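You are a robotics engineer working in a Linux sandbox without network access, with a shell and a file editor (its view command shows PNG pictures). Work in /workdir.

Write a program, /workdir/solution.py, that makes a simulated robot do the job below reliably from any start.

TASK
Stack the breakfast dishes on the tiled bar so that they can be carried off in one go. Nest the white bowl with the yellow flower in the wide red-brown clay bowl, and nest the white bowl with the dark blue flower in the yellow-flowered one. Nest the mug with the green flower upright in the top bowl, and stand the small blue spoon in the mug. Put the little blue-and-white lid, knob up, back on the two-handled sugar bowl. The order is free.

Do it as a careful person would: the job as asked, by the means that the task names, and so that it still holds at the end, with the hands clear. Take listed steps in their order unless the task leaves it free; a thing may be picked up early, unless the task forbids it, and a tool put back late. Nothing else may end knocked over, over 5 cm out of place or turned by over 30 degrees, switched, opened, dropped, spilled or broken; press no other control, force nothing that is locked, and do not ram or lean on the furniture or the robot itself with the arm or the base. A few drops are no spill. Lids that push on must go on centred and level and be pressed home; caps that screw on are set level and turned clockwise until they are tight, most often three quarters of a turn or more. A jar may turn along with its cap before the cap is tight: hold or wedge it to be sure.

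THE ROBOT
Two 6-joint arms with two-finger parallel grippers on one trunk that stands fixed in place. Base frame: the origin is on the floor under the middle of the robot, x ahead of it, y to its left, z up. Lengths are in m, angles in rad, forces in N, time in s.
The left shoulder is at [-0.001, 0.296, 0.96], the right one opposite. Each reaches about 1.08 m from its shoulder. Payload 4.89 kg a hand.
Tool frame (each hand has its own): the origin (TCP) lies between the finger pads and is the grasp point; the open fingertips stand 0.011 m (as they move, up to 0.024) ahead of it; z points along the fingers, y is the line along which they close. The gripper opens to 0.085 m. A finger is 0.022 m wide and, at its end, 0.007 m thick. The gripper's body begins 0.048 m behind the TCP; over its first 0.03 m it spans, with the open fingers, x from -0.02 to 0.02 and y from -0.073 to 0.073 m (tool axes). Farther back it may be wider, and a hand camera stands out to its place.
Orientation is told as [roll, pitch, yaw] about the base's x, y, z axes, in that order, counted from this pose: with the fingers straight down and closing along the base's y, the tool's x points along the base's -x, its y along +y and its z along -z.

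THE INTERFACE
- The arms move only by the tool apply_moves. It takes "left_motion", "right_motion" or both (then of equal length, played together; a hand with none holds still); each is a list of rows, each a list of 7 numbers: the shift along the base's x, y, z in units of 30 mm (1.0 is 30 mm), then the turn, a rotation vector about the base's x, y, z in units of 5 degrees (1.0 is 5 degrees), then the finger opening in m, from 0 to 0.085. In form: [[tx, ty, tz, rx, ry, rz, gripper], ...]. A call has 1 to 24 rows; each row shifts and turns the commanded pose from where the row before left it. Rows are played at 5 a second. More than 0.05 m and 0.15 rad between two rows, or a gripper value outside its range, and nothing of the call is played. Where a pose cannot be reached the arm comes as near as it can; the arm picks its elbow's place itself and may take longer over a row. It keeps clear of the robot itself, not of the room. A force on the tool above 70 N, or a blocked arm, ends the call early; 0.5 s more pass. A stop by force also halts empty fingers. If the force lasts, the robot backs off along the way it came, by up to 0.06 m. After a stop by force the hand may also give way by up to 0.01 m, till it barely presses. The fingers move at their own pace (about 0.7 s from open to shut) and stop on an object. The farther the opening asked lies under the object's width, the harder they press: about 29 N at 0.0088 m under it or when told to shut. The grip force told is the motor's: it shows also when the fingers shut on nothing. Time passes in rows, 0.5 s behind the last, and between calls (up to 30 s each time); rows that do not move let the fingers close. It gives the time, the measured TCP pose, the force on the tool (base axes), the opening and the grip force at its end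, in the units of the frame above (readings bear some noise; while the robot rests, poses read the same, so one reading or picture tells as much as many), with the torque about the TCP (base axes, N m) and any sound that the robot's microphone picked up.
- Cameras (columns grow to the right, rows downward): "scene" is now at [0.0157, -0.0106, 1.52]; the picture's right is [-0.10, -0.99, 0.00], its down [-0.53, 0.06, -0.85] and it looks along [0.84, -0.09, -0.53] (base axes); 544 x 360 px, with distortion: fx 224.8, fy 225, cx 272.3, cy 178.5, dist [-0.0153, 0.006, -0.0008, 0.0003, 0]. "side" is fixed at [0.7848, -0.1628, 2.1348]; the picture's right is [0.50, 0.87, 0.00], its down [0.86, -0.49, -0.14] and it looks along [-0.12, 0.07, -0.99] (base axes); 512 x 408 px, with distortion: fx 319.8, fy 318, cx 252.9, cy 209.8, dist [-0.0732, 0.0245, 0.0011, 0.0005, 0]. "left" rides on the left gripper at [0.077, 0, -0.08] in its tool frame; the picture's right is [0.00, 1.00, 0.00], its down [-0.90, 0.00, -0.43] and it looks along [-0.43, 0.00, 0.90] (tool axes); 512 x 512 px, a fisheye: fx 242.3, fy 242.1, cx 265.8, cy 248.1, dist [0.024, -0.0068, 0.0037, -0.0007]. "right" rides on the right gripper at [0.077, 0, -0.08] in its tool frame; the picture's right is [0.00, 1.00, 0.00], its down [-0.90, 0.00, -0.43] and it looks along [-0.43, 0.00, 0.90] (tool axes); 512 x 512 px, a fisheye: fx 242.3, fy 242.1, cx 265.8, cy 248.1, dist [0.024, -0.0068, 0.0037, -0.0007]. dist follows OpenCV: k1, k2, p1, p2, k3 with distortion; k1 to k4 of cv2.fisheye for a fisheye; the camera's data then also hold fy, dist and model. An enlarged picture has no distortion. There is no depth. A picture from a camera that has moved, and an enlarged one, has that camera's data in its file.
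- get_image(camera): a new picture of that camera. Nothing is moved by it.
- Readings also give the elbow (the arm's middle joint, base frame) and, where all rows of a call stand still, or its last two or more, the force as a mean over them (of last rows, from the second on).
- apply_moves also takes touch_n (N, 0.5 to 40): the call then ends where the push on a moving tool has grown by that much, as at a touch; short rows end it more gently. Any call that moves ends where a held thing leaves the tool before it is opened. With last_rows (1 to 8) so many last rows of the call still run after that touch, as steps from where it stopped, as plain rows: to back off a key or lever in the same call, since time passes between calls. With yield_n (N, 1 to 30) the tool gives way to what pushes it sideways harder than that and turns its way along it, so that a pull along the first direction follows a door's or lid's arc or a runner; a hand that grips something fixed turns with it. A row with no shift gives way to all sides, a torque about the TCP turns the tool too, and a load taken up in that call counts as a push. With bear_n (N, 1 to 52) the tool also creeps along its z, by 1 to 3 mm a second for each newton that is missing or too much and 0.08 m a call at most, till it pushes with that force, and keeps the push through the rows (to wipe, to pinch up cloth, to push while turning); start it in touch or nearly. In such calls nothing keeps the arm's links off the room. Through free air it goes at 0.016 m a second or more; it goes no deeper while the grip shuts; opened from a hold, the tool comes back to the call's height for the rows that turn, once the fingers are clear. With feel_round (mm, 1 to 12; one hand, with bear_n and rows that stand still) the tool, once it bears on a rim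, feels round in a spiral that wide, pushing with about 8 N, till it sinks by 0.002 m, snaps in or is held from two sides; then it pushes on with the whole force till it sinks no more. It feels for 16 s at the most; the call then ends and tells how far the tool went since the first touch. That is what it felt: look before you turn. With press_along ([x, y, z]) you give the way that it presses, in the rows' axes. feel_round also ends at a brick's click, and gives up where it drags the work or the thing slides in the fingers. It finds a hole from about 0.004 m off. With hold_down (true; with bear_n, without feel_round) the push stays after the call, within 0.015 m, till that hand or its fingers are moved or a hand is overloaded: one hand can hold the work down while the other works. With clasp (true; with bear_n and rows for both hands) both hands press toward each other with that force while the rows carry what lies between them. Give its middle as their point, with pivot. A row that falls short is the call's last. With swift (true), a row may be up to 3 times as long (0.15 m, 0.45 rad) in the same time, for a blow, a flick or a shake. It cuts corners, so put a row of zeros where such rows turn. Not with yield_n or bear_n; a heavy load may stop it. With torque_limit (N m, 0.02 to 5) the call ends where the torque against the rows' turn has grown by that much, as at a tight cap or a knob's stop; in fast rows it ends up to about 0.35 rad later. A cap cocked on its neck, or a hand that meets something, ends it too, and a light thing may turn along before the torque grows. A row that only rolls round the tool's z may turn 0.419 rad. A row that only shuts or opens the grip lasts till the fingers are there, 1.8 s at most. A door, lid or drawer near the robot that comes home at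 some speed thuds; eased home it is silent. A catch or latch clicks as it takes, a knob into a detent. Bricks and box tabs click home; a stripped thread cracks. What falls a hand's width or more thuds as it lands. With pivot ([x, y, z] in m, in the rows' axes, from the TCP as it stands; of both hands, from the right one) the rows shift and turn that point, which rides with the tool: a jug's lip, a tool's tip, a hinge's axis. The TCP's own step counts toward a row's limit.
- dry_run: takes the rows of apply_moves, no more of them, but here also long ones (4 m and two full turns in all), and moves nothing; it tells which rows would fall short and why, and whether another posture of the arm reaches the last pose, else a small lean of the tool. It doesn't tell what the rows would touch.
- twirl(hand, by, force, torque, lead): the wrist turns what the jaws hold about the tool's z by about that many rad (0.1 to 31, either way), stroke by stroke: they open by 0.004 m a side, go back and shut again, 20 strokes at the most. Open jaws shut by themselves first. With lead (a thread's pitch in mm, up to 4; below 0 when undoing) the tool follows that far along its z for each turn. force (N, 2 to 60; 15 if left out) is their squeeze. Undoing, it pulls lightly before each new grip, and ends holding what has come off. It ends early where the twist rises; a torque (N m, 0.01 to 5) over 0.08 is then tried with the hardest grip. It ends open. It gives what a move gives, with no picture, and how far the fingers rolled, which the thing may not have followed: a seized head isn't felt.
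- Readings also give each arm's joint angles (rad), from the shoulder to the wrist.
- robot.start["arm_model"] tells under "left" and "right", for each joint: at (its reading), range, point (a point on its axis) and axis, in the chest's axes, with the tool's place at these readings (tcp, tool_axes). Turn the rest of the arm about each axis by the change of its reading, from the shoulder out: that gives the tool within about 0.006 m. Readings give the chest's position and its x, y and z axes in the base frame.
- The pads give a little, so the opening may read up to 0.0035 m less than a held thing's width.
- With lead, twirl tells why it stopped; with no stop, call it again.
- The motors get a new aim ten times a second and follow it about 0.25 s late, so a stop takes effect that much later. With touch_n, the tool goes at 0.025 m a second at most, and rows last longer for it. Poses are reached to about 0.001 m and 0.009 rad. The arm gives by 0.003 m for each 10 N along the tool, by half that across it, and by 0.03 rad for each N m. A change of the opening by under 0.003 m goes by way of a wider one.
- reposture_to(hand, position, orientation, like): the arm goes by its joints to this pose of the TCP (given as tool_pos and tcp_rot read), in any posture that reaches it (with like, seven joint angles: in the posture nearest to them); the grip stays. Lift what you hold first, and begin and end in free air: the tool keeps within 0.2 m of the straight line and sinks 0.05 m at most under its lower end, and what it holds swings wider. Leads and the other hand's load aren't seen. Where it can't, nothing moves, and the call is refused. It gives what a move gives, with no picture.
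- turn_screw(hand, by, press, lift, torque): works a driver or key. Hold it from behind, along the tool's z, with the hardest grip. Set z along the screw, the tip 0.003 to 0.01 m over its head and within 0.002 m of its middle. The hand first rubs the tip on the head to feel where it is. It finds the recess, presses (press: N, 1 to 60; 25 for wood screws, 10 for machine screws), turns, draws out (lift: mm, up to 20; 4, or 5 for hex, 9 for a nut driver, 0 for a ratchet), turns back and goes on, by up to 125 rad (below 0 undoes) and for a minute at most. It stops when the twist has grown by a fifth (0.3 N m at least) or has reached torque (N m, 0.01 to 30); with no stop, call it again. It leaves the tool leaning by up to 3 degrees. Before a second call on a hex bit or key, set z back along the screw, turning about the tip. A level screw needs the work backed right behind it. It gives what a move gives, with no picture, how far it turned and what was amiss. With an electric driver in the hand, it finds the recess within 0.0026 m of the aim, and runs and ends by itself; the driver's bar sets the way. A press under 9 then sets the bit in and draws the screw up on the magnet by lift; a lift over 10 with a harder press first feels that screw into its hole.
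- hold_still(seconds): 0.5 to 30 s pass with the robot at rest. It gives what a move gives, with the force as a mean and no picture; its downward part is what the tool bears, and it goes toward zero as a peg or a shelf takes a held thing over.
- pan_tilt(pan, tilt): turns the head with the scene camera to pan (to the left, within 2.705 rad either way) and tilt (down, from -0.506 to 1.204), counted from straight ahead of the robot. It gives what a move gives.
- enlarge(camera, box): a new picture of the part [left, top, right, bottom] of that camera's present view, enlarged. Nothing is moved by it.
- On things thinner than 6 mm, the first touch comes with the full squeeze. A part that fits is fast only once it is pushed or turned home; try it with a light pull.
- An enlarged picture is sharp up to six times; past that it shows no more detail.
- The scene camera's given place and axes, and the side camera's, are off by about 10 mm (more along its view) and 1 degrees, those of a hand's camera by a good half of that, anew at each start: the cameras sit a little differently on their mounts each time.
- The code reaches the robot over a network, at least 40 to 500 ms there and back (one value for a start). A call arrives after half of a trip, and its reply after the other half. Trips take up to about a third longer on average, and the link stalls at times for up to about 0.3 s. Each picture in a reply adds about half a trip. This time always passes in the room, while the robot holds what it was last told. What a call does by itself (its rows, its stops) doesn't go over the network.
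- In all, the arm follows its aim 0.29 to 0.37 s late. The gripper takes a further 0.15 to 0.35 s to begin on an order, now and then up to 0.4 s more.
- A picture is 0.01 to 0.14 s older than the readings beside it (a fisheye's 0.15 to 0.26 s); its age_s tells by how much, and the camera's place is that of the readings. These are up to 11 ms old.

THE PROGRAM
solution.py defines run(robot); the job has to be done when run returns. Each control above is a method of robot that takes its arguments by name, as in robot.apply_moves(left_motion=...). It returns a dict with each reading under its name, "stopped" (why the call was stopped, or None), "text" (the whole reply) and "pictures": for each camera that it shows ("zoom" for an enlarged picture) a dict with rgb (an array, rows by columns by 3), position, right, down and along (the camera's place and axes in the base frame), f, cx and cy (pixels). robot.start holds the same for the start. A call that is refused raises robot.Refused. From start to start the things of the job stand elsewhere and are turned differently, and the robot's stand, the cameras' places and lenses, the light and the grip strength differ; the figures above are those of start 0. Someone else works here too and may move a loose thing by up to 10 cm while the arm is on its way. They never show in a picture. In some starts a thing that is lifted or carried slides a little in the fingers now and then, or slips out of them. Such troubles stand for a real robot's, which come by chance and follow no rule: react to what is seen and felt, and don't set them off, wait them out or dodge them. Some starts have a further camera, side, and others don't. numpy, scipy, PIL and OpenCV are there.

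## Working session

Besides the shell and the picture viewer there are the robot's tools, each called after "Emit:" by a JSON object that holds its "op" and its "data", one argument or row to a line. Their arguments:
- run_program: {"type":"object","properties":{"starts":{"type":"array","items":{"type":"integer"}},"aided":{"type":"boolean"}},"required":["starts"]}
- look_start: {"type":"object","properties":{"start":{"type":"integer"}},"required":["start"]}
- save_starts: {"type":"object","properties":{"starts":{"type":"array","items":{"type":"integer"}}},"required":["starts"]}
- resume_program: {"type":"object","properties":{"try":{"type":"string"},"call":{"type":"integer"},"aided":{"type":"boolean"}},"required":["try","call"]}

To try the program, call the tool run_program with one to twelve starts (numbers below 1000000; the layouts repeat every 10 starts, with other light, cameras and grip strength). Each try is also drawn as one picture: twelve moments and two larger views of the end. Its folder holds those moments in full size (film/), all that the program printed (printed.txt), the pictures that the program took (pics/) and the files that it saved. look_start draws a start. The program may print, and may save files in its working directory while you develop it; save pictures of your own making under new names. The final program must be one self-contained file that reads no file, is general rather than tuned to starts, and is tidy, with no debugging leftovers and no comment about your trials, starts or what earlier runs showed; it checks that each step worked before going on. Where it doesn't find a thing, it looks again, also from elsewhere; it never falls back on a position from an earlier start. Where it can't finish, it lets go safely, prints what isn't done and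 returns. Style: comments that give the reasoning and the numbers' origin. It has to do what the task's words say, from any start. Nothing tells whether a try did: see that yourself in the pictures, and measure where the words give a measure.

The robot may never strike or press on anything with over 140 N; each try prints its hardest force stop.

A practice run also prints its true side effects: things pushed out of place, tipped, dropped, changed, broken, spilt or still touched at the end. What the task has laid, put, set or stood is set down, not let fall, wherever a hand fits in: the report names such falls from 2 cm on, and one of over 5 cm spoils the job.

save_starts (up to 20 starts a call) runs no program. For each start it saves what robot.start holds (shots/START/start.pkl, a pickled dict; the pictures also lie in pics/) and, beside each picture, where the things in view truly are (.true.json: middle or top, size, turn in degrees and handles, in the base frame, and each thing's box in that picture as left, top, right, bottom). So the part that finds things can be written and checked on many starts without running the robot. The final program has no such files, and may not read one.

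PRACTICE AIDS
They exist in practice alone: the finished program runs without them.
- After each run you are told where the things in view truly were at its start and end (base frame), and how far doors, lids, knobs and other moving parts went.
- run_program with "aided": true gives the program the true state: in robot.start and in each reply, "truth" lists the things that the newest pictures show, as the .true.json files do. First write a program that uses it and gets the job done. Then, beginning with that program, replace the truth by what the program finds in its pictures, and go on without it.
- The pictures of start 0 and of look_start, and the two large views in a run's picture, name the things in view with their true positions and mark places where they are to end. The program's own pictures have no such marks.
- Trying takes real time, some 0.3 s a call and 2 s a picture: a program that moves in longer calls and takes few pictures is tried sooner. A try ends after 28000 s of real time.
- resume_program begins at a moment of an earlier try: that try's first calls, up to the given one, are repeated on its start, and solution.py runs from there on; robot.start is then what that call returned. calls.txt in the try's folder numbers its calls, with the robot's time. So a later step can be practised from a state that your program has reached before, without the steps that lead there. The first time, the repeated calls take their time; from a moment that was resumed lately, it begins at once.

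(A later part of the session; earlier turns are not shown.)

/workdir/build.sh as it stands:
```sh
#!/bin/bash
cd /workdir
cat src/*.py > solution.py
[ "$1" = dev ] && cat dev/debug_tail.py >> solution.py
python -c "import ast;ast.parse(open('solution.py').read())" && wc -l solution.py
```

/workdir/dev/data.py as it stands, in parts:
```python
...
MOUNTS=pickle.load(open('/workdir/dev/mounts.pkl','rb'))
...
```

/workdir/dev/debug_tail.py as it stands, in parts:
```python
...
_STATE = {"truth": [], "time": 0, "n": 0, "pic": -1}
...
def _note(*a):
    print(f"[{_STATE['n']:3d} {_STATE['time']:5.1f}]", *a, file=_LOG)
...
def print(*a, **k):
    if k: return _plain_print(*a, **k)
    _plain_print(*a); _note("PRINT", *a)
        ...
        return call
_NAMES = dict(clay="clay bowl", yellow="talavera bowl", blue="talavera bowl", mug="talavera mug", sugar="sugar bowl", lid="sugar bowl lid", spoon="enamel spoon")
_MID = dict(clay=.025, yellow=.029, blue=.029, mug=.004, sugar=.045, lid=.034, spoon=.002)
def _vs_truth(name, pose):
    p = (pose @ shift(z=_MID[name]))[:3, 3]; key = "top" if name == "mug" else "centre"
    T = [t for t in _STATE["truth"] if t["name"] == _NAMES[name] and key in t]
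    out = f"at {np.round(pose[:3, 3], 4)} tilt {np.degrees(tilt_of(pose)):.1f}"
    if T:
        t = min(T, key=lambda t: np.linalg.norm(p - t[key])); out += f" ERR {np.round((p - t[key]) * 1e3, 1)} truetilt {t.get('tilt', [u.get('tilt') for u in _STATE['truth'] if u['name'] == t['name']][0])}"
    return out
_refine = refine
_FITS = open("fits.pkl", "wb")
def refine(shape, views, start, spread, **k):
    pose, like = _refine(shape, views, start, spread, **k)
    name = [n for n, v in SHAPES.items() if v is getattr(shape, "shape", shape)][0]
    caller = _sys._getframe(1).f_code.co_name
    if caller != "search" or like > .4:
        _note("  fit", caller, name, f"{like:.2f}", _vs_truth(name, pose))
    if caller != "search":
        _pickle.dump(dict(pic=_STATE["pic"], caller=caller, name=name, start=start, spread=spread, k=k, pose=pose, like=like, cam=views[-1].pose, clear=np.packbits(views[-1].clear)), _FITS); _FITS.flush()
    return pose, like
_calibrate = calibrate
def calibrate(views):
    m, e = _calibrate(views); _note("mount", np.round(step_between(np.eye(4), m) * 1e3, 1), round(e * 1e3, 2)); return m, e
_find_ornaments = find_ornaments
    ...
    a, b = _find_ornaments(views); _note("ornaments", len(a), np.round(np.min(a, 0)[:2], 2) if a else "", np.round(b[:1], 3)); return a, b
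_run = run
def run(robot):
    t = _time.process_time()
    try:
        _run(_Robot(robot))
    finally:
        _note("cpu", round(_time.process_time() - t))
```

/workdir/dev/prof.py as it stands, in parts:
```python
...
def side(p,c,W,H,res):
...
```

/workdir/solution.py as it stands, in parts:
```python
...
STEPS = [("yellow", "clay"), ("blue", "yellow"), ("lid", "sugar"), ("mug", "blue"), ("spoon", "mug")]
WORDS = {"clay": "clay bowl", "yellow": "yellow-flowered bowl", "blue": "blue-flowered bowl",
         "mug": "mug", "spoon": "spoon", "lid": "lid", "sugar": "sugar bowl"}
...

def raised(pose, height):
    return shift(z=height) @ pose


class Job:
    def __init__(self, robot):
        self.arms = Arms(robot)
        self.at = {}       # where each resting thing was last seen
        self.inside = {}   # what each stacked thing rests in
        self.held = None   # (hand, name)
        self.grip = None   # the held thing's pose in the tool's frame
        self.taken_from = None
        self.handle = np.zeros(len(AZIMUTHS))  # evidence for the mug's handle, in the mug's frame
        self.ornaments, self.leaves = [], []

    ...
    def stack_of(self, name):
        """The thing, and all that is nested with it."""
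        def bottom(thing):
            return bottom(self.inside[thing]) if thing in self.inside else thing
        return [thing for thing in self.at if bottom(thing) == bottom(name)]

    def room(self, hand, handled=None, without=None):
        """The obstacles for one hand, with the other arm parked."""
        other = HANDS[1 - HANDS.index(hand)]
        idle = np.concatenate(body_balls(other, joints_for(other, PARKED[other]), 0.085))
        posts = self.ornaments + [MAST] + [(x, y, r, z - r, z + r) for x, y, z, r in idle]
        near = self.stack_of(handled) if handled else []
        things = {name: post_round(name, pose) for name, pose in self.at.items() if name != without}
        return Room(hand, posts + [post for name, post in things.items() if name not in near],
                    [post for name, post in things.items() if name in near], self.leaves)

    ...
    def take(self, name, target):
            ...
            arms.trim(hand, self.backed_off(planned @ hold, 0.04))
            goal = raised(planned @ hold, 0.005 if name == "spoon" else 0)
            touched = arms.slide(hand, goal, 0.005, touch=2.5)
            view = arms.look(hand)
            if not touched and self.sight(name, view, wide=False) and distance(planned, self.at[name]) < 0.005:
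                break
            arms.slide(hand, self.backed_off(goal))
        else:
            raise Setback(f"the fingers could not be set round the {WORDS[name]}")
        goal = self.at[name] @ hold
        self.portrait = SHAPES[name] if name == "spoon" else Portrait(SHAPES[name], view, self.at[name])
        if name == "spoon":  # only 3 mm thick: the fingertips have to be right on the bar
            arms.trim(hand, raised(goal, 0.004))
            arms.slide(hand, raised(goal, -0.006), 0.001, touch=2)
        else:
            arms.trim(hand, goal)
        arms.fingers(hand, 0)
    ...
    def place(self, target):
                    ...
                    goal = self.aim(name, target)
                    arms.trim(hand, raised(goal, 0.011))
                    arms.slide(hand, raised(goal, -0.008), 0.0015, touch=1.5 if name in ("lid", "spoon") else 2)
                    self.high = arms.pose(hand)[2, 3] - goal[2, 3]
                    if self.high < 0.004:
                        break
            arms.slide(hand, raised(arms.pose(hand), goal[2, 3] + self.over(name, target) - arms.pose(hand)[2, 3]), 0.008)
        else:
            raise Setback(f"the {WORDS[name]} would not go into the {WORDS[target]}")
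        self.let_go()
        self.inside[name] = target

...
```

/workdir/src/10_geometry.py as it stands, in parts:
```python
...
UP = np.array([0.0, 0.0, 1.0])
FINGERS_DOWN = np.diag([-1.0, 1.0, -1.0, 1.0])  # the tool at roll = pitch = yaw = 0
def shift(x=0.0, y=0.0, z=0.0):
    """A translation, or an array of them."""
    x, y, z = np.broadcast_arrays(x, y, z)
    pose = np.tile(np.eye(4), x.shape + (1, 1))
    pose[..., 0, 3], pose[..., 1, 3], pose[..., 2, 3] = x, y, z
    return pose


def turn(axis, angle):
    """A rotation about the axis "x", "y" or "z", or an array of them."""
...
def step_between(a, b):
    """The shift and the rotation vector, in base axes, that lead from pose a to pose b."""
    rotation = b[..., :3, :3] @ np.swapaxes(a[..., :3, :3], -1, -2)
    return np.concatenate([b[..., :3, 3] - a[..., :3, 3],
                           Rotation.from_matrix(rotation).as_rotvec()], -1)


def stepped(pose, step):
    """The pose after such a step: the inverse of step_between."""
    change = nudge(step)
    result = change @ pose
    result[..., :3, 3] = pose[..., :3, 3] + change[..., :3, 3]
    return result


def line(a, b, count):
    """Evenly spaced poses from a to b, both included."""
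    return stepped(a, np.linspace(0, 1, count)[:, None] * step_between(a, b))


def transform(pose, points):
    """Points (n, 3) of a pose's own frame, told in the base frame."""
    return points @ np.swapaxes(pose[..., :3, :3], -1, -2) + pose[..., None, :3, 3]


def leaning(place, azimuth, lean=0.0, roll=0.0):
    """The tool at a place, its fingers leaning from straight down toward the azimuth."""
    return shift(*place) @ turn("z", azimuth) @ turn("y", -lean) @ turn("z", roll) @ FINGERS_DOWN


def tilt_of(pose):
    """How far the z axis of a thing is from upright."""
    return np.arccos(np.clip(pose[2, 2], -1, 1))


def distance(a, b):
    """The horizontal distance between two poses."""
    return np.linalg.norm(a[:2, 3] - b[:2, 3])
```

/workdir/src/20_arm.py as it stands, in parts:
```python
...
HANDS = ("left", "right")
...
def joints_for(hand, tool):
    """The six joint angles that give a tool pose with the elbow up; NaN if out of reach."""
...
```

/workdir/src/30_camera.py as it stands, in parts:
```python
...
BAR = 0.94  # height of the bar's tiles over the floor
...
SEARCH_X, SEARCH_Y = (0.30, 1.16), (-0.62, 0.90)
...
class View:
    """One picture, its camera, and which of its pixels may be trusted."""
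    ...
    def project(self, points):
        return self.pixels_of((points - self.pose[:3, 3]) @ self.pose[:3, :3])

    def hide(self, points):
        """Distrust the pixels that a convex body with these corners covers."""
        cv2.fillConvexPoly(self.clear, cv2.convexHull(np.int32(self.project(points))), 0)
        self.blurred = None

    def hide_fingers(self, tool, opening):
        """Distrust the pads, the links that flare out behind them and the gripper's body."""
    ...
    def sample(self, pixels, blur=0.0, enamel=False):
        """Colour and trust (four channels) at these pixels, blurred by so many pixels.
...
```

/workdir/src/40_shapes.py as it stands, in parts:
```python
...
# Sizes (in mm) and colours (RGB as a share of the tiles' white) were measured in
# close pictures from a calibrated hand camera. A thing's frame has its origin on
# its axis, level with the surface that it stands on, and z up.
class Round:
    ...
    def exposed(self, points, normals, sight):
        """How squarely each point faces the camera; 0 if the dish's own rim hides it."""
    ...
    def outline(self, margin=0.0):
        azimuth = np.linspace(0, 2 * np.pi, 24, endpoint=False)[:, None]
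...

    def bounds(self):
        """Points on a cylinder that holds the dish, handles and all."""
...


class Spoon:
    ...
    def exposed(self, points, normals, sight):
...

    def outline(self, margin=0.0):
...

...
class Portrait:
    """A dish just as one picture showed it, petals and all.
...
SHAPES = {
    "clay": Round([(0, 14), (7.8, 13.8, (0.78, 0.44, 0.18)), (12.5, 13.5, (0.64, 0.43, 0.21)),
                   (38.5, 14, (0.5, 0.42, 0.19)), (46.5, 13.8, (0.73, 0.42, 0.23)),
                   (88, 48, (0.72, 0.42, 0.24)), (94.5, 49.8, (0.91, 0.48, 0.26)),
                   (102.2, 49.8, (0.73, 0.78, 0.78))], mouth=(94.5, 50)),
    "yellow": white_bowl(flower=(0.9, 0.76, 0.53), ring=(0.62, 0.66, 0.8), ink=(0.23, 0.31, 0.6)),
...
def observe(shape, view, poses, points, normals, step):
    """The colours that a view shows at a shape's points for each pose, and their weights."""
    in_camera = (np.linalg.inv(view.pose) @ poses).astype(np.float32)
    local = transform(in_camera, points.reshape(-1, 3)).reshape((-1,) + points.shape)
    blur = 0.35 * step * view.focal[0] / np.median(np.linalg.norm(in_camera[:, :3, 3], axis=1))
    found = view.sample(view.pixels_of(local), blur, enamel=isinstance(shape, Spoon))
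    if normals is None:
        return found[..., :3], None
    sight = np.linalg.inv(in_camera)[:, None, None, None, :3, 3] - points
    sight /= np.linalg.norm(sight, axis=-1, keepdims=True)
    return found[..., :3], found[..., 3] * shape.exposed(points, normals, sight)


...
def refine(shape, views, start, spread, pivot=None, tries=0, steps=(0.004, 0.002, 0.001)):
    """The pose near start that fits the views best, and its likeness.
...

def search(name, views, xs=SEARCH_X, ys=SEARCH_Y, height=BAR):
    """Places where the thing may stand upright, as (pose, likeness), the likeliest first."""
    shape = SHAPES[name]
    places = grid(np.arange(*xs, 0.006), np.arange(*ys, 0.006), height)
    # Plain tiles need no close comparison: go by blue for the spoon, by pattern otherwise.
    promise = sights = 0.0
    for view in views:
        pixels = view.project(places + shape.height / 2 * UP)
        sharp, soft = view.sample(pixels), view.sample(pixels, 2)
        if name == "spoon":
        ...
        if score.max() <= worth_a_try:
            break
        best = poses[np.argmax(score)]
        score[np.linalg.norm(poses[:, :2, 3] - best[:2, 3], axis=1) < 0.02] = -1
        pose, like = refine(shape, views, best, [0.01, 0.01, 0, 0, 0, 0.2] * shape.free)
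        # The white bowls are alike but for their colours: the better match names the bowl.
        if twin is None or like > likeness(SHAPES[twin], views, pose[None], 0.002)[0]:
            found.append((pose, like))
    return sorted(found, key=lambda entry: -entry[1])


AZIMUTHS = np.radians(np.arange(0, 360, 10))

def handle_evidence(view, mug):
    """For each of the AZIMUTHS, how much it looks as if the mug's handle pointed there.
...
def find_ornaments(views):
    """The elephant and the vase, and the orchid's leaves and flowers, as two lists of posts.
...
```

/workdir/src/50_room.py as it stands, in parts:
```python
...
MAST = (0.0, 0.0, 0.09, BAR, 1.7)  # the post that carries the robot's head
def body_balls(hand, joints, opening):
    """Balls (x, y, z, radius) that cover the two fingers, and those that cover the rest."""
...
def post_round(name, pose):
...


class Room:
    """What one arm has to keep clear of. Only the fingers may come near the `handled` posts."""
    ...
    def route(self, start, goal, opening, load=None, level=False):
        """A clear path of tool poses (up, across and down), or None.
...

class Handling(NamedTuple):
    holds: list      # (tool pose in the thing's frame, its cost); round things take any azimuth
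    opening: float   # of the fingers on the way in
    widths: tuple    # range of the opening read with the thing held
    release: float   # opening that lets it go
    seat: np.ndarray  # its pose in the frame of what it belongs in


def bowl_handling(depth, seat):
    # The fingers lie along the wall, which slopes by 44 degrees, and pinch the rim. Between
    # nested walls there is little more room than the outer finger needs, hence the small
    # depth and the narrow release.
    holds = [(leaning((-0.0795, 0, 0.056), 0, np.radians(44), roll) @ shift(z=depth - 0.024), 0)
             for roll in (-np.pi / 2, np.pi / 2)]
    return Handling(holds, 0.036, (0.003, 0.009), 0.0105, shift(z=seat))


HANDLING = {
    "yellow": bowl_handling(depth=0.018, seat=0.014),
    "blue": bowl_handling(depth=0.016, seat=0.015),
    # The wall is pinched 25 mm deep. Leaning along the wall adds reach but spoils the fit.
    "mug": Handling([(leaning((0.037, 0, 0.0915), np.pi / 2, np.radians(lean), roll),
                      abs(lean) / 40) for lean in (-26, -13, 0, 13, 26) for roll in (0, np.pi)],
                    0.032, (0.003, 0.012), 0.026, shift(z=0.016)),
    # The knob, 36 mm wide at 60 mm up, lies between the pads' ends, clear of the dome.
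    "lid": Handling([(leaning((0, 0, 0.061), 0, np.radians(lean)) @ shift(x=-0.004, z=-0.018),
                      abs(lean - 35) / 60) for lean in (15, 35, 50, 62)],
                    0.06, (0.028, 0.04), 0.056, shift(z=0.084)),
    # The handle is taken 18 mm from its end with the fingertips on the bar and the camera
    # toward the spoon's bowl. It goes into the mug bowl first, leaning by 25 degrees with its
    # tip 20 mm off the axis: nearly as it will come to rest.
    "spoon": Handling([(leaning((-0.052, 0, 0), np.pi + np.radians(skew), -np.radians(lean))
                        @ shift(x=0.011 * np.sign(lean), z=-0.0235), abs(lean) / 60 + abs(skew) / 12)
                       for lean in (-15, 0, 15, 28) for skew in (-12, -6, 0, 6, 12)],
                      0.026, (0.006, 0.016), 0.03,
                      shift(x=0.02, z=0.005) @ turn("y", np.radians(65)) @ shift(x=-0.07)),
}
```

```bash
cd /workdir && cp -r src /tmp/src_before && cat > src/60_robot.py <<'EOF'
# ---------------------------------------------------------------------------
# Talking to the robot
# ---------------------------------------------------------------------------

class Setback(Exception):
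    """A step did not go as planned; the job takes stock and tries again."""


class Arm:
    """Moves one hand and takes its pictures."""

    def __init__(self, robot, hand):
        self.robot, self.hand = robot, hand
        self.pose, self.width = self.read(robot.start)
        self.opening = min(self.width, 0.085)  # what the fingers are told
        self.mount = np.eye(4)

    def read(self, reply):
        pose = shift(*reply[self.hand + "_tool_pos"])
        pose[:3, :3] = Rotation.from_euler("xyz", reply[self.hand + "_tcp_rot"]).as_matrix()
        return pose @ FINGERS_DOWN, max(reply[self.hand + "_grip_width"], 0.0)

    def play(self, steps, **options):
        """One call of apply_moves, a row to each step. Tells why it stopped, if it did."""
        rows = [[*map(float, step[:3] / 0.03), *map(float, np.degrees(step[3:]) / 5),
                 float(self.opening)] for step in steps]
        try:
            reply = self.robot.apply_moves(**{self.hand + "_motion": rows}, **options)
        except self.robot.Refused as refusal:
            raise Setback(f"a move was refused ({refusal})") from refusal
        self.pose, self.width = self.read(reply)
        return reply["stopped"]

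    def follow(self, path, stride, touch=None):
        """Run along a path, stride metres (or three times as many radians) to the row.

        Tells whether a touch of that many newtons ended it; any other stop is a setback.
        """
        steps = step_between(path[:-1], path[1:])
        rows = np.maximum(np.linalg.norm(steps[:, :3], axis=1),
                          np.linalg.norm(steps[:, 3:], axis=1) / 3) / stride
        rows = np.r_[0, np.cumsum(rows + 1e-9)]
        at = np.interp(np.linspace(0, rows[-1], int(np.ceil(rows[-1])) + 1)[1:], rows,
                       np.arange(len(path)))
        index = np.minimum(at.astype(int), len(steps) - 1)
        poses = stepped(path[index], (at - index)[:, None] * steps[index])
        for part in np.array_split(poses, int(np.ceil(len(poses) / 22))):
            # Two still rows let the arm, 0.35 s late, come to rest before a picture.
            part = np.concatenate([[self.pose], part, part[-1:], part[-1:]])
            stop = self.play(step_between(part[:-1], part[1:]),
                             **({"touch_n": touch} if touch else {}))
            if stop and touch and "as much as was asked" in stop:
                return True
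            if stop:
                raise Setback(stop)
            if np.linalg.norm(step_between(self.pose, part[-1])[:3]) > 0.009:
                raise Setback(f"the {self.hand} hand fell short of its path")
        return False

    def slide(self, goal, stride=0.012, touch=None):
        """Move in a straight line."""
        return self.follow(np.array([self.pose, goal]), stride, touch)

    def trim(self, goal):
        """Go there and mend what is left: long moves may end some 3 mm off, short ones 1 mm."""
        for _ in range(3):
            miss = step_between(self.pose, goal)
            if np.linalg.norm(miss[:3]) < 0.0013 and np.linalg.norm(miss[3:]) < 0.012:
                break
            self.slide(goal, 0.006)

    def fingers(self, opening):
        self.opening = opening
        self.play(np.zeros((3, 6)))

    def loosen(self, opening):
        """Open from a hold. If one finger lies under the other, the lower one stays put."""
        across = self.pose[:3, 1]
        steps = np.zeros((5, 6))
        steps[0, :3] = across * np.round(across[2]) * max(opening - self.width, 0) / 2
        self.opening = opening
        self.play(steps)

    def shoot(self):
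        picture = self.robot.get_image(camera=self.hand)["pictures"][self.hand]
        return picture, self.pose, self.width

    def develop(self, shot):
        picture, tool, width = shot
        view = View(picture, self.mount)
        view.hide_fingers(tool, width)
        return view


EOF
python - <<'EOF'
s=open('src/50_room.py').read()
a=s.index("class Handling(NamedTuple)")
s=s[:a]+'''class Handling(NamedTuple):
    target: str        # what it belongs in
    holds: list        # (tool pose in the thing's frame, its cost); round things take any azimuth
    opening: float     # of the fingers on the way in
    widths: tuple      # range of the opening read with the thing held
    release: float     # opening that lets it go
    hover: np.ndarray  # its pose in the target's frame, 25 mm over the rim
    seat: np.ndarray   # its pose in the target's frame when it is let go
    slack: float       # how far over the seat it may touch down or rest; twice that aside


def bowl_handling(target, seat):
    # The fingers lie along the wall, which slopes by 44 degrees, and pinch the rim 18 mm deep.
    # Between nested walls there is little more room than the outer finger needs, hence the
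    # narrow release. If the bowl droops by 5 degrees, that finger touches down 5 mm early.
    holds = [(leaning((-0.0795, 0, 0.056), 0, np.radians(44), roll) @ shift(z=0.018 - 0.024), 0)
             for roll in (-np.pi / 2, np.pi / 2)]
    return Handling(target, holds, 0.036, (0.003, 0.009), 0.0105,
                    shift(z=SHAPES[target].height + 0.025), shift(z=seat), 0.008)


def spoon_on_its_tip(x, z, slope):
    return shift(x=x, z=z) @ turn("y", np.radians(slope)) @ shift(x=-0.07)


# In the order of work: the lid goes on before the stack has grown tall and is in the way.
HANDLING = {
    "yellow": bowl_handling("clay", seat=0.014),
    "blue": bowl_handling("yellow", seat=0.015),
    # The knob, 36 mm wide at 60 mm up, lies between the pads' ends, clear of the dome. The
    # lid's skirt goes 6 mm into the sugar bowl, so a lid that sits on the rim shows in height.
    "lid": Handling(
        "sugar",
        [(leaning((0, 0, 0.061), 0, np.radians(lean)) @ shift(x=-0.004, z=-0.018),
          abs(lean - 35) / 60) for lean in (15, 35, 50, 62)],
        0.06, (0.028, 0.04), 0.056, shift(z=0.115), shift(z=0.084), 0.003),
    # The wall is pinched 25 mm deep. Leaning along the wall adds reach but spoils the fit.
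    "mug": Handling(
        "blue",
        [(leaning((0.037, 0, 0.0915), np.pi / 2, np.radians(lean), roll), abs(lean) / 40)
         for lean in (-26, -13, 0, 13, 26) for roll in (0, np.pi)],
        0.032, (0.003, 0.012), 0.026, shift(z=0.083), shift(z=0.016), 0.007),
    # The handle is taken 18 mm from its end, with the fingertips on the bar and the camera
    # toward the spoon's bowl. Fingers that lean that way too keep the camera high, with the
    # mug in sight. The spoon is let go on the mug's floor with both tip and handle 15 mm from
    # the wall, 10 degrees steeper than it comes to rest.
    "spoon": Handling(
        "mug",
        [(leaning((-0.052, 0, 0), np.pi + np.radians(skew), -np.radians(lean))
          @ shift(x=0.011 * np.sign(lean), z=-0.0235), (28 - lean) / 40 + abs(skew) / 12)
         for lean in (-15, 0, 15, 28) for skew in (-12, -6, 0, 6, 12)],
        0.026, (0.006, 0.016), 0.03,
        spoon_on_its_tip(0, 0.116, 45), spoon_on_its_tip(0.018, 0.005, 65), 0.012),
}


'''
open('src/50_room.py','w').write(s)

s=open('src/40_shapes.py').read()
a=s.index("def search(name"); b=s.index("AZIMUTHS = ")
t=s[a:b].replace('''def search(name, views, xs=SEARCH_X, ys=SEARCH_Y, height=BAR):
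    """Places where the thing may stand upright, as (pose, likeness), the likeliest first."""''','''def search(name, views, xs, ys, height):
    """Places where the thing may stand upright at that height, each as (pose, likeness)."""''').replace("    return sorted(found, key=lambda entry: -entry[1])","    return found")
t+='''def standing_spoon(views, mug):
    """The likeliest pose of the spoon leaning in the mug, and how much of it shows blue there."""
    # Its tip is on the floor, near the wall; its handle crosses the rim on the other side.
    azimuth, aside, out = (a.ravel() for a in np.meshgrid(
        np.radians(np.arange(0, 360, 5)), np.radians(np.arange(-60, 61, 15)), (0.016, 0.028)))
    tips = transform(turn("z", aside) @ shift(x=out), 0.005 * UP[None])[:, 0]
    x, y, z = (tips - (-0.034, 0, 0.092)).T
    poses = (turn("z", azimuth) @ shift(*tips.T) @ turn("z", np.arctan2(y, x))
             @ turn("y", np.arctan2(-z, np.hypot(x, y))) @ shift(x=-0.07))
    points = transform(poses, np.outer(np.linspace(-0.066, 0, 12), (1, 0, 0)))
    blue = seen = 0
    for view in views:
        sight = (np.linalg.inv(mug) @ view.pose)[:3, 3] - points
        sight /= np.linalg.norm(sight, axis=-1, keepdims=True)
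        found = view.sample(view.project(transform(mug, points)), enamel=True)
        weight = found[..., 3] * SHAPES["mug"].exposed(points, 0 * points + UP, sight)
        blue, seen = blue + (weight * found[..., 0]).sum(1), seen + weight.sum(1)
    share = blue / (seen + 1)
    return mug @ poses[np.argmax(share)], share.max()


'''
s=s[:a]+t+s[b:]
open('src/40_shapes.py','w').write(s)

s=open('src/10_geometry.py').read()
s=s.replace('''def tilt_of(pose):''','''def raised(pose, height):
    return shift(z=height) @ pose


def backed_off(tool, way=0.07):
    """The tool drawn back along its fingers; 70 mm takes them clear of any dish."""
    return tool @ shift(z=-way)


def tilt_of(pose):''')
open('src/10_geometry.py','w').write(s)
EOF
cat > src/70_job.py <<'EOF'
# ---------------------------------------------------------------------------
# The job
# ---------------------------------------------------------------------------

WORDS = {"clay": "clay bowl", "yellow": "yellow-flowered bowl", "blue": "blue-flowered bowl",
         "mug": "mug", "spoon": "spoon", "lid": "lid", "sugar": "sugar bowl"}
# The likeness from which a close view is believed: midway between what the thing scores
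# and what its model scores when laid a few centimetres beside it.
CONVINCING = {"clay": 0.45, "yellow": 0.53, "blue": 0.53, "mug": 0.45, "sugar": 0.56,
              "lid": 0.47, "spoon": 0.65}

PARKED = {"left": leaning((0.3, 0.42, 1.3), 0), "right": leaning((0.3, -0.42, 1.3), 0)}
# Views that cover the bar from well above the dishes. Calibration needs them to differ both
# in turn and in lean. The left hand's first three show the ornaments from different sides.
SURVEY = {
    "left": [leaning((0.4, 0.62, 1.27), 0, 0.5), leaning((0.42, 0.33, 1.28), 0),
             leaning((0.47, 0.18, 1.28), 1.2, 0.7, -1.3), leaning((0.55, 0.1, 1.22), 0, 0, -1.9),
             leaning((0.72, 0.05, 1.22), -0.2, 0.4), leaning((0.6, 0.03, 1.17), 0, -0.3),
             leaning((0.5, 0.1, 1.2), 0, 0, 2.0)],
    "right": [leaning((0.55, -0.2, 1.22), 0, 0, 1.9), leaning((0.76, -0.2, 1.22), 0, 0.35),
              leaning((0.6, -0.15, 1.17), 0, -0.3), leaning((0.6, -0.2, 1.2), -1.0, -0.3),
              leaning((0.5, -0.2, 1.2), 0, 0, -2.0)],
}
# Other views, lower and evenly spread, for a thing that has not been found.
HUNT = {hand: [leaning((x, y, 1.19), 0, lean)
               for y in ys for x, lean in ((0.45, -0.2), (0.72, 0.15))]
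        for hand, ys in (("left", (0.6, 0.35, 0.1)), ("right", (0.0, -0.2, -0.4)))}


class Job:
    def __init__(self, robot):
        self.robot = robot
        self.arms = {hand: Arm(robot, hand) for hand in HANDS}
        self.arm = self.arms["right"]  # the one at work; the other is parked
        self.at = {}                   # where each resting thing was last seen
        self.missing = set(SHAPES)     # things that have to be looked for
        self.done = set()              # things seen to rest where they belong
        self.handle = 0 * AZIMUTHS     # evidence for the mug's handle, in the mug's frame
        self.ornaments, self.leaves = [], []
        self.around = None             # the thing that the fingers are round, open or shut
        self.grip = None               # its pose in the tool's frame, while it is held
        self.portrait = None           # its looks just before it was taken
        self.taken_from = None
        self.goal = self.arm.pose      # where the hand was last sent
        self.failed_goals = []

    # -- Getting about --------------------------------------------------------

    def stack_of(self, name):
        """The thing, and all that is nested with it."""
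        return [thing for thing, pose in self.at.items() if distance(pose, self.at[name]) < 0.04]

    def room(self, hand, handled=None, without=None):
        """The obstacles for one hand, with the other arm parked."""
        other = HANDS[1 - HANDS.index(hand)]
        idle = np.concatenate(body_balls(other, joints_for(other, PARKED[other]), 0.085))
        posts = self.ornaments + [MAST] + [(x, y, r, z - r, z + r) for x, y, z, r in idle]
        near = self.stack_of(handled) if handled else []
        things = {name: post_round(name, pose) for name, pose in self.at.items() if name != without}
        return Room(hand, posts + [post for name, post in things.items() if name not in near],
                    [post for name, post in things.items() if name in near], self.leaves)

    def try_travel(self, goal):
        """Go to a pose with whatever the hand holds. Tells whether there was a clear way."""
        arm, held = self.arm, self.grip is not None
        load = transform(self.grip, SHAPES[self.around].bounds()) if held else None
        path = self.room(arm.hand).route(arm.pose, goal, max(arm.opening, arm.width), load,
                                         level=held and self.around != "spoon")
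        self.goal = goal
        if path is not None:
            arm.follow(path, 0.026 if held else 0.038)
        return path is not None

    def travel(self, goal):
        if not self.try_travel(goal):
            raise Setback(f"the {self.arm.hand} hand has no clear way")

    def park(self):
        if np.linalg.norm(step_between(self.arm.pose, PARKED[self.arm.hand])) > 0.03:
            self.travel(PARKED[self.arm.hand])

    def work_with(self, hand):
        if hand != self.arm.hand:
            self.park()
            self.arm = self.arms[hand]

    # -- Seeing ---------------------------------------------------------------

    def survey(self):
        """Calibrate both hand cameras, and find the ornaments and the dishes."""
        # Nothing is known yet of what stands on the bar, so keep above all that may.
        self.ornaments = [(0.7, 0.0, 1.0, BAR, BAR + 0.14)]
        views = {}
        for hand, arm in self.arms.items():
            self.work_with(hand)
            shots = [(self.robot.start["pictures"][hand], *arm.read(self.robot.start))]
            shots += [arm.shoot() for pose in SURVEY[hand] if self.try_travel(pose)]
            arm.mount = calibrate([arm.develop(shot) for shot in shots])
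            views[hand] = [arm.develop(shot) for shot in shots]
        self.robot.pan_tilt(pan=0.3, tilt=0.55)
        head = View(self.robot.get_image(camera="scene")["pictures"]["scene"])
        self.ornaments, self.leaves = find_ornaments(views["left"] + views["right"] + [head])
        for name in SHAPES:
            self.locate(name, views["left"][1:6] + views["right"][1:3])

    def look(self):
        """A view from the hand at work. What it holds is checked and hidden from the view."""
        arm, name = self.arm, self.around
        view = arm.develop(arm.shoot())
        if self.grip is None:
            return view
        if arm.width < HANDLING[name].widths[0]:
            raise Setback(f"the {WORDS[name]} has left the fingers")
        # The pads fix it across the jaws; it may slide along them and swing between them.
        spread = np.array([0.004, 0.0015, 0.004, 0.05, 0.1, 0.03])
        fits = []
        for scale, tries in ((1, 600), (2.5, 4000)):
            fits.append(refine(self.portrait, [view], arm.pose @ self.grip, scale * spread,
                               arm.pose @ shift(z=0.018), tries, steps=(0.004, 0.002)))
            if fits[-1][1] > 0.72:  # a thing rightly tracked scores 0.8 or more
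                break
        pose, like = max(fits, key=lambda fit: fit[1])
        if like < 0.55:
            raise Setback(f"the {WORDS[name]} does not sit in the fingers as it should")
        self.grip = np.linalg.inv(arm.pose) @ pose
        view.hide(transform(pose, SHAPES[name].outline(margin=0.003)))
        return view

    def lies_flat(self, name):
        return self.at[name][2, 3] < BAR + 0.001 and tilt_of(self.at[name]) < 0.01

    def sight(self, name, view, settled=False):
        """Bring a resting thing's pose up to date. Tells whether it showed where it should.

        Height and tilt are left alone if it stands on the bar or is known to have settled.
        """
        shape = SHAPES[name]
        if name == "spoon" and distance(self.at[name], self.at["mug"]) < 0.04:
            pose, like = standing_spoon([view], self.at["mug"])
        else:
            spread = np.array([0.006, 0.006, 0.003, 0.05, 0.05, 0.1]) * shape.free
            if settled or self.lies_flat(name):
                spread[2:5] = 0
            pose, like = refine(shape, [view], self.at[name], spread, tries=200)
        if like < CONVINCING[name]:
            return False
        self.at[name] = pose
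        if name == "mug":
            self.handle = self.handle + handle_evidence(view, pose)
        return True

    def locate(self, name, views, reach=None):
        """Search views for a thing, within reach of its last place or all over the bar."""
        shape, was = SHAPES[name], self.at.get(name)
        area = [(c - reach, c + reach) for c in was[:2, 3]] if reach else (SEARCH_X, SEARCH_Y)
        fits = search(name, views, *area, BAR)
        if name == "spoon":
            if "mug" in self.done:
                fits.append(standing_spoon(views, self.at["mug"]))
        elif was is not None and not self.lies_flat(name):  # it may be nested, or lie askew
            fits += search(name, views, *area, was[2, 3])
            fits.append(refine(shape, views, was, [0.015, 0.015, 0.008, 0.15, 0.15, 0], tries=3000))
        pose, like = max(fits, key=lambda fit: fit[1], default=(None, 0))
        if like < 0.9 * CONVINCING[name]:  # from afar, fine rings blur
            return False
        if name in self.done:
            for thing in self.stack_of(name):
                self.at[thing] = shift(*(pose - was)[:2, 3]) @ self.at[thing]
        self.at[name] = pose
        self.missing.discard(name)
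        if name == "mug":
            self.handle = sum(handle_evidence(view, pose) for view in views)
        return True

    def look_round(self, name):
        """Look for a thing near its last place, from several spots above the hand's own."""
        print(f"Looking round for the {WORDS[name]}.")
        self.missing.add(name)
        above, views = raised(self.arm.pose, 0.08), []
        for x, y in ((0, 0), (0, 0.09), (-0.09, 0), (0, -0.09), (0.09, 0)):
            if self.try_travel(shift(x, y) @ above):
                views.append(self.look())
                # Someone may have moved it by up to 0.1 m.
                if len(views) > 1 and self.locate(name, views, reach=0.13):
                    return
        raise Setback(f"the {WORDS[name]} is not near its last place")

    def hunt(self, name):
        """Look for a thing all over the bar, with empty hands."""
        for hand in sorted(HANDS, key=lambda hand: hand != self.arm.hand):
            self.work_with(hand)
            views = [self.look() for pose in HUNT[hand] if self.try_travel(pose)]
            if views and self.locate(name, views):
                return
        raise Setback(f"the {WORDS[name]} is nowhere to be seen")

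    def seated(self, name):
        """Whether the thing was last seen resting properly in its target."""
        handling, pose = HANDLING[name], self.at[name]
        target = self.at[handling.target]
        if name == "spoon":
            return distance(pose, target) < 0.04 and tilt_of(pose) > 0.6
        x, y, z = (np.linalg.inv(target @ handling.seat) @ pose)[:3, 3]
        return (np.hypot(x, y) < 2 * handling.slack and abs(z) < handling.slack
                and tilt_of(pose) < np.radians(8))

    # -- Planning -------------------------------------------------------------

    def dislike(self, tools):
        """A cost for coming near a pose at which something has gone wrong before."""
        scale = [0.2, 0.2, 0.2, 0.5, 0.5, 0.5]
        return sum(1.5 * np.exp(-((step_between(tools, goal) / scale) ** 2).sum(-1))
                   for goal in self.failed_goals)

    def placings(self, name, grip, spins=AZIMUTHS):
        """The tool's poses over and in the seat, for each turn round the target's axis.

        The thing is set level, even if its target stands a little askew.
        """
        handling = HANDLING[name]
        height = handling.seat[2, 3]
        axis = shift(*(self.at[handling.target] @ shift(z=height))[:3, 3]) @ shift(z=-height)
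        return [axis @ turn("z", spins) @ pose @ np.linalg.inv(grip)
                for pose in (handling.hover, handling.seat)]

    def placing_costs(self, hand, name, grip, starts):
        """The cost of each of those turns (last axis), coming from each of the tool's starts."""
        handling = HANDLING[name]
        hovers, seats = self.placings(name, grip)
        room = self.room(hand, handling.target, without=name)
        cost = room.cost(np.stack([hovers, seats, backed_off(seats)], 1), handling.release)
        twist = abs(joints_for(hand, starts)[..., 5, None] - joints_for(hand, seats)[:, 5])
        return cost + self.dislike(hovers) + 0.1 * np.nan_to_num(twist)

    def opening_for(self, name):
        """Out of a stack there is room for little more than the opening that let go."""
        handling = HANDLING[name]
        nested = len(self.stack_of(name)) > 1
        return handling.release + 0.006 if nested else handling.opening

    def choose_hold(self, name):
        """The hand, and the tool's pose in the thing's frame, that suit taking and placing."""
        pose, best, least = self.at[name], None, np.inf
        azimuths = np.zeros(1) if name == "spoon" else AZIMUTHS
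        for hand, (hold, cost) in product(HANDS, HANDLING[name].holds):
            holds = turn("z", azimuths) @ hold
            tools = pose @ holds
            stations = np.stack([tools, backed_off(tools), raised(tools, 0.05)], 1)
            cost = cost + self.room(hand, name).cost(stations, self.opening_for(name))
            if name == "mug":  # at least 50 degrees away from the handle
                off_handle = np.cos(azimuths - AZIMUTHS[np.argmax(self.handle)]) < 0.65
                cost = np.where(off_handle, cost, np.inf)
            if not np.isfinite(cost).any():
                continue
            cost += self.placing_costs(hand, name, np.linalg.inv(hold), tools).min(1)
            cost += self.dislike(backed_off(tools))
            cost += 50 * (tools[:, 2, 3].max() - tools[:, 2, 3])  # the high side, if it is askew
            cost += max(pose[1, 3] * (1 if hand == "right" else -1), 0)  # reaching across
            if distance(self.arm.pose, pose) < 0.2 and self.arm.pose[2, 3] < BAR + 0.2:
                turned = np.linalg.norm(step_between(tools, self.arm.pose)[:, 3:], axis=1)
                cost += 0.3 * turned if hand == self.arm.hand else 0.5  # one hand is at it already
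            if cost.min() < least:
                best, least = (hand, holds[np.argmin(cost)]), cost.min()
        if best is None:
            raise Setback(f"no hand can take the {WORDS[name]} to its place")
        return best

    # -- Taking and placing ---------------------------------------------------

    def approach(self, name):
        """Set the open fingers round the thing. Gives the hold, or None if plans have changed."""
        hand, hold = self.choose_hold(name)
        self.work_with(hand)
        arm, planned, handle = self.arm, self.at[name], AZIMUTHS[np.argmax(self.handle)]
        arm.opening = self.opening_for(name)
        self.travel(backed_off(planned @ hold))
        if not self.sight(name, self.look()):
            self.look_round(name)
            return None
        if distance(planned, self.at[name]) > 0.015:
            return None
        if name == "mug" and np.cos(handle - AZIMUTHS[np.argmax(self.handle)]) < 0.97:
            return None
        # In, ready to stop at a touch, and a last look before the fingers shut.
        planned, self.around = self.at[name], name
        arm.trim(backed_off(planned @ hold, 0.04))
        if arm.slide(raised(planned @ hold, 0.005 if name == "spoon" else 0), 0.005, touch=2.5):
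            raise Setback(f"the fingers met something on their way to the {WORDS[name]}")
        view = self.look()
        if not self.sight(name, view) or distance(planned, self.at[name]) > 0.005:
            self.withdraw()
            return None
        shape = SHAPES[name]
        self.portrait = shape if name == "spoon" else Portrait(shape, view, self.at[name])
        return hold

    def take(self, name):
        for _ in range(4):
            hold = self.approach(name)
            if hold is not None:
                break
        else:
            raise Setback(f"the fingers could not be set round the {WORDS[name]}")
        arm, goal = self.arm, self.at[name] @ hold
        if name == "spoon":  # only 3 mm thick: the fingertips have to be right on the bar
            arm.trim(raised(goal, 0.004))
            arm.slide(raised(goal, -0.006), 0.001, touch=2)
        else:
            arm.trim(goal)
        arm.fingers(0)
        narrowest, widest = HANDLING[name].widths
        if not narrowest < arm.width < widest:
            raise Setback(f"the fingers shut to {1000 * arm.width:.0f} mm on the {WORDS[name]}")
        self.taken_from = self.at.pop(name)
        self.grip = np.linalg.inv(arm.pose) @ self.taken_from
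        arm.slide(raised(arm.pose, 0.04), 0.008)
        self.look()

    def lower(self, name, spin):
        """Lower the held thing from over its target. Tells whether it touched down in its seat."""
        arm, handling = self.arm, HANDLING[name]
        hover, seat = self.placings(name, self.grip, spin)
        arm.trim(hover)
        if arm.slide(raised(seat, 0.014), 0.005, touch=2):
            return False
        if name != "spoon":  # which is out of sight by now, and has room to spare
            self.sight(handling.target, self.look(), settled=True)
            _, seat = self.placings(name, self.grip, spin)
            if distance(arm.pose, seat) > 0.01:
                return False
            arm.trim(raised(seat, 0.011))
        touched = arm.slide(raised(seat, -0.004 - handling.slack), 0.0015, touch=1.7)
        return touched and arm.pose[2, 3] - seat[2, 3] < handling.slack

    def place(self, name):
        arm, target = self.arm, HANDLING[name].target
        for _ in range(5):
            cost = self.placing_costs(arm.hand, name, self.grip, arm.pose)
            if not np.isfinite(cost).any():
                raise Setback(f"the {WORDS[target]} is out of the {arm.hand} hand's reach")
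            spin, planned = AZIMUTHS[np.argmin(cost)], self.at[target]
            hover, _ = self.placings(name, self.grip, spin)
            self.travel(hover)
            if not self.sight(target, self.look(), settled=True):
                self.look_round(target)
            elif distance(planned, self.at[target]) < 0.015:
                if self.lower(name, spin):
                    return self.let_go()
                print(f"The {WORDS[name]} did not touch down in its seat.")
                self.failed_goals.append(hover)
                arm.slide(self.placings(name, self.grip, spin)[0], 0.008)
        raise Setback(f"the {WORDS[name]} would not go into the {WORDS[target]}")

    def let_go(self):
        self.at[self.around], self.grip = self.arm.pose @ self.grip, None
        self.arm.loosen(HANDLING[self.around].release)
        self.withdraw()

    def withdraw(self):
        """Draw the open fingers out the way they point, slowly at first."""
        tool, self.around = self.arm.pose, None
        self.arm.slide(backed_off(tool, 0.025), 0.005)
        self.arm.slide(backed_off(tool))

    def put_back(self):
        """Set the held thing down by touch where it came from, or else where it is."""
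        arm = self.arm
        goal = self.taken_from @ np.linalg.inv(self.grip)
        if not self.try_travel(raised(goal, 0.04)):
            goal = raised(arm.pose, BAR - (arm.pose @ self.grip)[2, 3])
        arm.slide(raised(goal, -0.02), 0.002, touch=2)
        self.let_go()

    def recover(self):
        """Empty and free the hand after a setback, and see what has become of the thing."""
        name, arm = self.around, self.arm
        if name is None:
            return
        if self.grip is not None and arm.width > 0.001:
            self.put_back()
        else:
            if self.grip is not None:  # it has fallen: into its target, or onto the bar
                pose, target = arm.pose @ self.grip, self.at[HANDLING[name].target]
                caught = distance(pose, target) < 0.05
                height = (target @ HANDLING[name].seat)[2, 3] if caught else BAR
                self.at[name], self.grip = shift(*pose[:2, 3], height), None
                self.missing.add(name)
            arm.fingers(self.opening_for(name))
            self.withdraw()
        self.look_round(name)

    def step(self, name):
        """Put one thing where it belongs, and see that it rests there."""
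        target = HANDLING[name].target
        for thing in (target, name):
            if thing in self.missing:
                self.hunt(thing)
        if not self.seated(name):
            self.take(name)
            self.place(name)
            view = self.look()
            # The spoon is judged against the mug, which it might have upset.
            for thing in (target, name) if name == "spoon" else (name,):
                if not self.sight(thing, view):
                    self.look_round(thing)
            if target in self.done and not self.seated(target):
                self.done.remove(target)
        if not self.seated(name):
            raise Setback(f"the {WORDS[name]} does not rest in the {WORDS[target]} as it should")
        self.done.add(name)

    def attempt(self, action, *things):
        """Tells whether the action went through."""
        try:
            self.recover()
            action(*things)
            return True
        except Setback as setback:
            print(f"Setback: {setback}.")
            self.failed_goals.append(self.goal)
            return False

    def work(self):
        if any(self.attempt(self.survey) for _ in range(3)):
            tries = dict.fromkeys(HANDLING, 6)
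            while True:
                # A stack is built from the bottom: nothing goes on a dish that has yet to move.
                due = [name for name, handling in HANDLING.items()
                       if name not in self.done and tries[name]
                       and (handling.target in self.done or handling.target not in HANDLING)]
                if not due:
                    break
                tries[due[0]] -= 1
                self.attempt(self.step, due[0])
        if not any(self.attempt(self.park) for _ in range(4)):
            print(f"The {self.arm.hand} hand could not be parked.")
        for name, handling in HANDLING.items():
            state = "Done" if name in self.done else "NOT done"
            print(f"{state}: {WORDS[name]} to {WORDS[handling.target]}.")


def run(robot):
    Job(robot).work()
EOF
python - <<'EOF'
s=open('/workdir/dev/debug_tail.py').read()
s=s.replace('''def refine(shape, views, start, spread, **k):
    pose, like = _refine(shape, views, start, spread, **k)''','''def refine(shape, views, start, spread, pivot=None, tries=0, **k):
    k.update(pivot=pivot, tries=tries)
    pose, like = _refine(shape, views, start, spread, **k)''')
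s=s.replace('''    m, e = _calibrate(views); _note("mount", np.round(step_between(np.eye(4), m) * 1e3, 1), round(e * 1e3, 2)); return m, e''','''    m = _calibrate(views); _note("mount", np.round(step_between(np.eye(4), m) * 1e3, 1), len(views)); return m''')
s=s.replace('''_run = run
''','''_standing = standing_spoon
def standing_spoon(views, mug):
    p, l = _standing(views, mug); _note("  standing", f"{l:.2f}", _vs_truth("spoon", p)); return p, l
_lower = Job.lower
def _lower2(self, name, spin):
    ok = _lower(self, name, spin); seat = self.placings(name, self.grip, spin)[1]
    _note("LOWER", name, ok, "high", round((self.arm.pose[2, 3] - seat[2, 3]) * 1e3, 1), "spin", round(np.degrees(spin)), "droop", round(np.degrees(np.linalg.norm(step_between(np.linalg.inv(self.grip), _STATE["hold"])[3:])), 1))
    if ok and name == "lid" and _PRESS:
        p = self.arm.pose; self.arm.slide(raised(p, -0.012), 0.001, touch=20); _note("PRESS", round((self.arm.pose[2, 3] - p[2, 3]) * 1e3, 1)); self.arm.slide(p, 0.002)
    return ok
_PRESS = False
Job.lower = _lower2
_choose = Job.choose_hold
def _choose2(self, name):
    h, hold = _choose(self, name); t = self.at[name] @ hold; _STATE["hold"] = hold
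    _note("HOLD", name, h, "lean", round(np.degrees(np.arccos(-t[2, 2]))), "joints", np.round(joints_for(h, t), 1)); return h, hold
Job.choose_hold = _choose2
_seated = Job.seated
def _seated2(self, name):
    ok = _seated(self, name); off = np.linalg.inv(self.at[HANDLING[name].target] @ HANDLING[name].seat) @ self.at[name]
    if distance(self.at[name], self.at[HANDLING[name].target]) < .05: _note("SEATED", name, ok, np.round(off[:3, 3] * 1e3, 1), round(np.degrees(tilt_of(self.at[name])), 1))
    return ok
Job.seated = _seated2
_run = run
''')
s=s.replace('''        _note("cpu", round(_time.process_time() - t))''','''        import resource; _note("cpu", round(_time.process_time() - t), "MB", resource.getrusage(0).ru_maxrss // 1024)''')
open('/workdir/dev/debug_tail.py','w').write(s)
EOF
cat > dev/t.py <<'EOF'
from data import *
np.set_printoptions(precision=2,suppress=True,linewidth=200)
class R: pass
def make(s):
    V,T=survey(s,MOUNTS[s]); L=pickle.load(open(f'/workdir/runs/006_start{s}/log.pkl','rb'))
    r=R(); r.start=L[0][1]; job=Job(r)
    return job,V,T
def plan(job,name):
    try: h,hold=job.choose_hold(name)
    except Setback: return name+' NONE'
    tool=job.at[name]@hold; grip=np.linalg.inv(hold); cost=job.placing_costs(h,name,grip,tool); hv,g=job.placings(name,grip,AZIMUTHS[np.argmin(cost)])
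    r1=job.room(h).route(PARKED[h],backed_off(tool),HANDLING[name].opening)
    job.at.pop(name)
    r2=job.room(h).route(raised(tool,.04),hv,.01,transform(grip,SHAPES[name].bounds()),name!='spoon')
    job.at[name]=g@grip
    r3=job.room(h).route(backed_off(g),PARKED[h],.02)
    az=lambda t:int(np.degrees(np.arctan2(t[1,2],t[0,2])))
    return f"{name} {h[0]} lean{np.degrees(np.arccos(-tool[2,2])):.0f} az{az(tool)}>{az(g)} c{cost.min():.1f} {'' if all(x is not None for x in (r1,r2,r3)) else 'NOWAY'+str([int(x is not None) for x in (r1,r2,r3)])}"
if __name__=='__main__':
  for s in map(int,sys.argv[1:]):
    job,V,T=make(s)
    job.ornaments=[(0.7, 0.0, 1.0, BAR, BAR + 0.14)]
    for h in HANDS:
        ps=[job.arms[h].pose]+SURVEY[h]+[PARKED[h]]
        ok=[job.room(h).route(a,b,.085) is not None for a,b in zip(ps,ps[1:])]
        if not all(ok): print('survey',h,ok)
    job.ornaments,job.leaves=find_ornaments([v for k,v in V.items() if k!='s1']); job.at=dict(T)
    job.handle[0]=1
    print(s,*[plan(job,n) for n in HANDLING],[[int(job.room(h).route(PARKED[h],p,.085) is not None) for p in HUNT[h]] for h in HANDS],sep='|')
EOF
./build.sh dev; cd dev; export OMP_NUM_THREADS=1; (python t.py 20 21 22 23 24 & python t.py 25 26 27 28 29; wait)
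```

```text
1473 solution.py
25|yellow r lean44 az117>140 c0.7 |blue r lean44 az-8>10 c0.7 |lid l lean35 az-28>-10 c0.5 |mug l lean0 az0>0 c0.4 |spoon l lean0 az0>-29 c1.0 |[[1, 1, 1, 1, 1, 1], [1, 1, 1, 1, 1, 1]]
26|yellow r lean44 az112>140 c0.8 |blue r lean44 az2>19 c0.6 |lid l lean35 az-19>-10 c0.5 |mug l lean0 az0>0 c0.4 |spoon l lean28 az-76>20 c0.6 |[[1, 1, 1, 1, 1, 1], [1, 1, 1, 1, 1, 1]]
27|yellow r lean44 az122>150 c0.7 |blue r lean44 az-6>9 c0.7 |lid l lean35 az-19>0 c0.5 |mug l lean0 az0>0 c0.4 |spoon l lean28 az41>-140 c0.7 |[[1, 1, 1, 1, 1, 1], [1, 1, 1, 1, 1, 1]]
28|yellow r lean44 az128>149 c0.7 |blue r lean44 az94>140 c0.6 |lid l lean35 az-37>0 c0.6 |mug l lean0 az0>0 c0.4 |spoon l lean15 az-121>-40 c0.6 |[[1, 1, 1, 1, 1, 1], [1, 1, 1, 1, 1, 1]]
29|yellow r lean44 az145>170 c0.7 |blue r lean44 az-10>9 c0.8 |lid r lean35 az15>29 c0.5 |mug l lean0 az0>0 c0.4 |spoon l lean28 az-55>10 c0.5 |[[1, 1, 1, 1, 1, 1], [1, 1, 1, 1, 1, 1]]
20|yellow r lean44 az115>130 c0.8 |blue r lean44 az3>20 c0.6 |lid l lean35 az-25>-10 c0.4 |mug l lean0 az0>0 c0.4 |spoon l lean15 az-129>-20 c0.6 |[[1, 1, 1, 1, 1, 1], [1, 1, 1, 1, 1, 1]]
21|yellow r lean44 az127>140 c0.8 |blue r lean44 az-6>19 c0.7 |lid l lean35 az-26>-10 c0.6 |mug l lean0 az0>0 c0.4 |spoon l lean28 az83>-90 c0.5 |[[1, 1, 1, 1, 1, 1], [1, 1, 1, 1, 1, 1]]
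22|yellow r lean44 az140>140 c0.8 |blue r lean44 az14>40 c0.6 |lid l lean35 az-17>0 c0.5 |mug l lean0 az0>0 c0.4 |spoon l lean15 az114>-100 c0.7 |[[1, 1, 1, 1, 1, 1], [1, 1, 1, 1, 1, 1]]
23|yellow r lean44 az105>120 c0.8 |blue r lean44 az-8>9 c0.6 |lid l lean50 az-12>39 c1.1 |mug l lean0 az0>0 c0.5 |spoon l lean0 az0>-40 c1.0 |[[1, 1, 1, 1, 1, 1], [1, 1, 1, 1, 1, 1]]
24|yellow r lean44 az125>150 c0.7 |blue r lean44 az-5>19 c0.7 |lid l lean35 az-18>0 c0.5 |mug l lean0 az0>0 c0.4 |spoon l lean28 az-76>10 c0.5 |[[1, 1, 1, 1, 1, 1], [1, 1, 1, 1, 1, 1]]
```

```bash
cd /workdir && sed -i 's/^_PRESS = False/_PRESS = True/' dev/debug_tail.py && ./build.sh dev && sed -i 's/^_PRESS = True/_PRESS = False/' dev/debug_tail.py
```

```text
1473 solution.py
```

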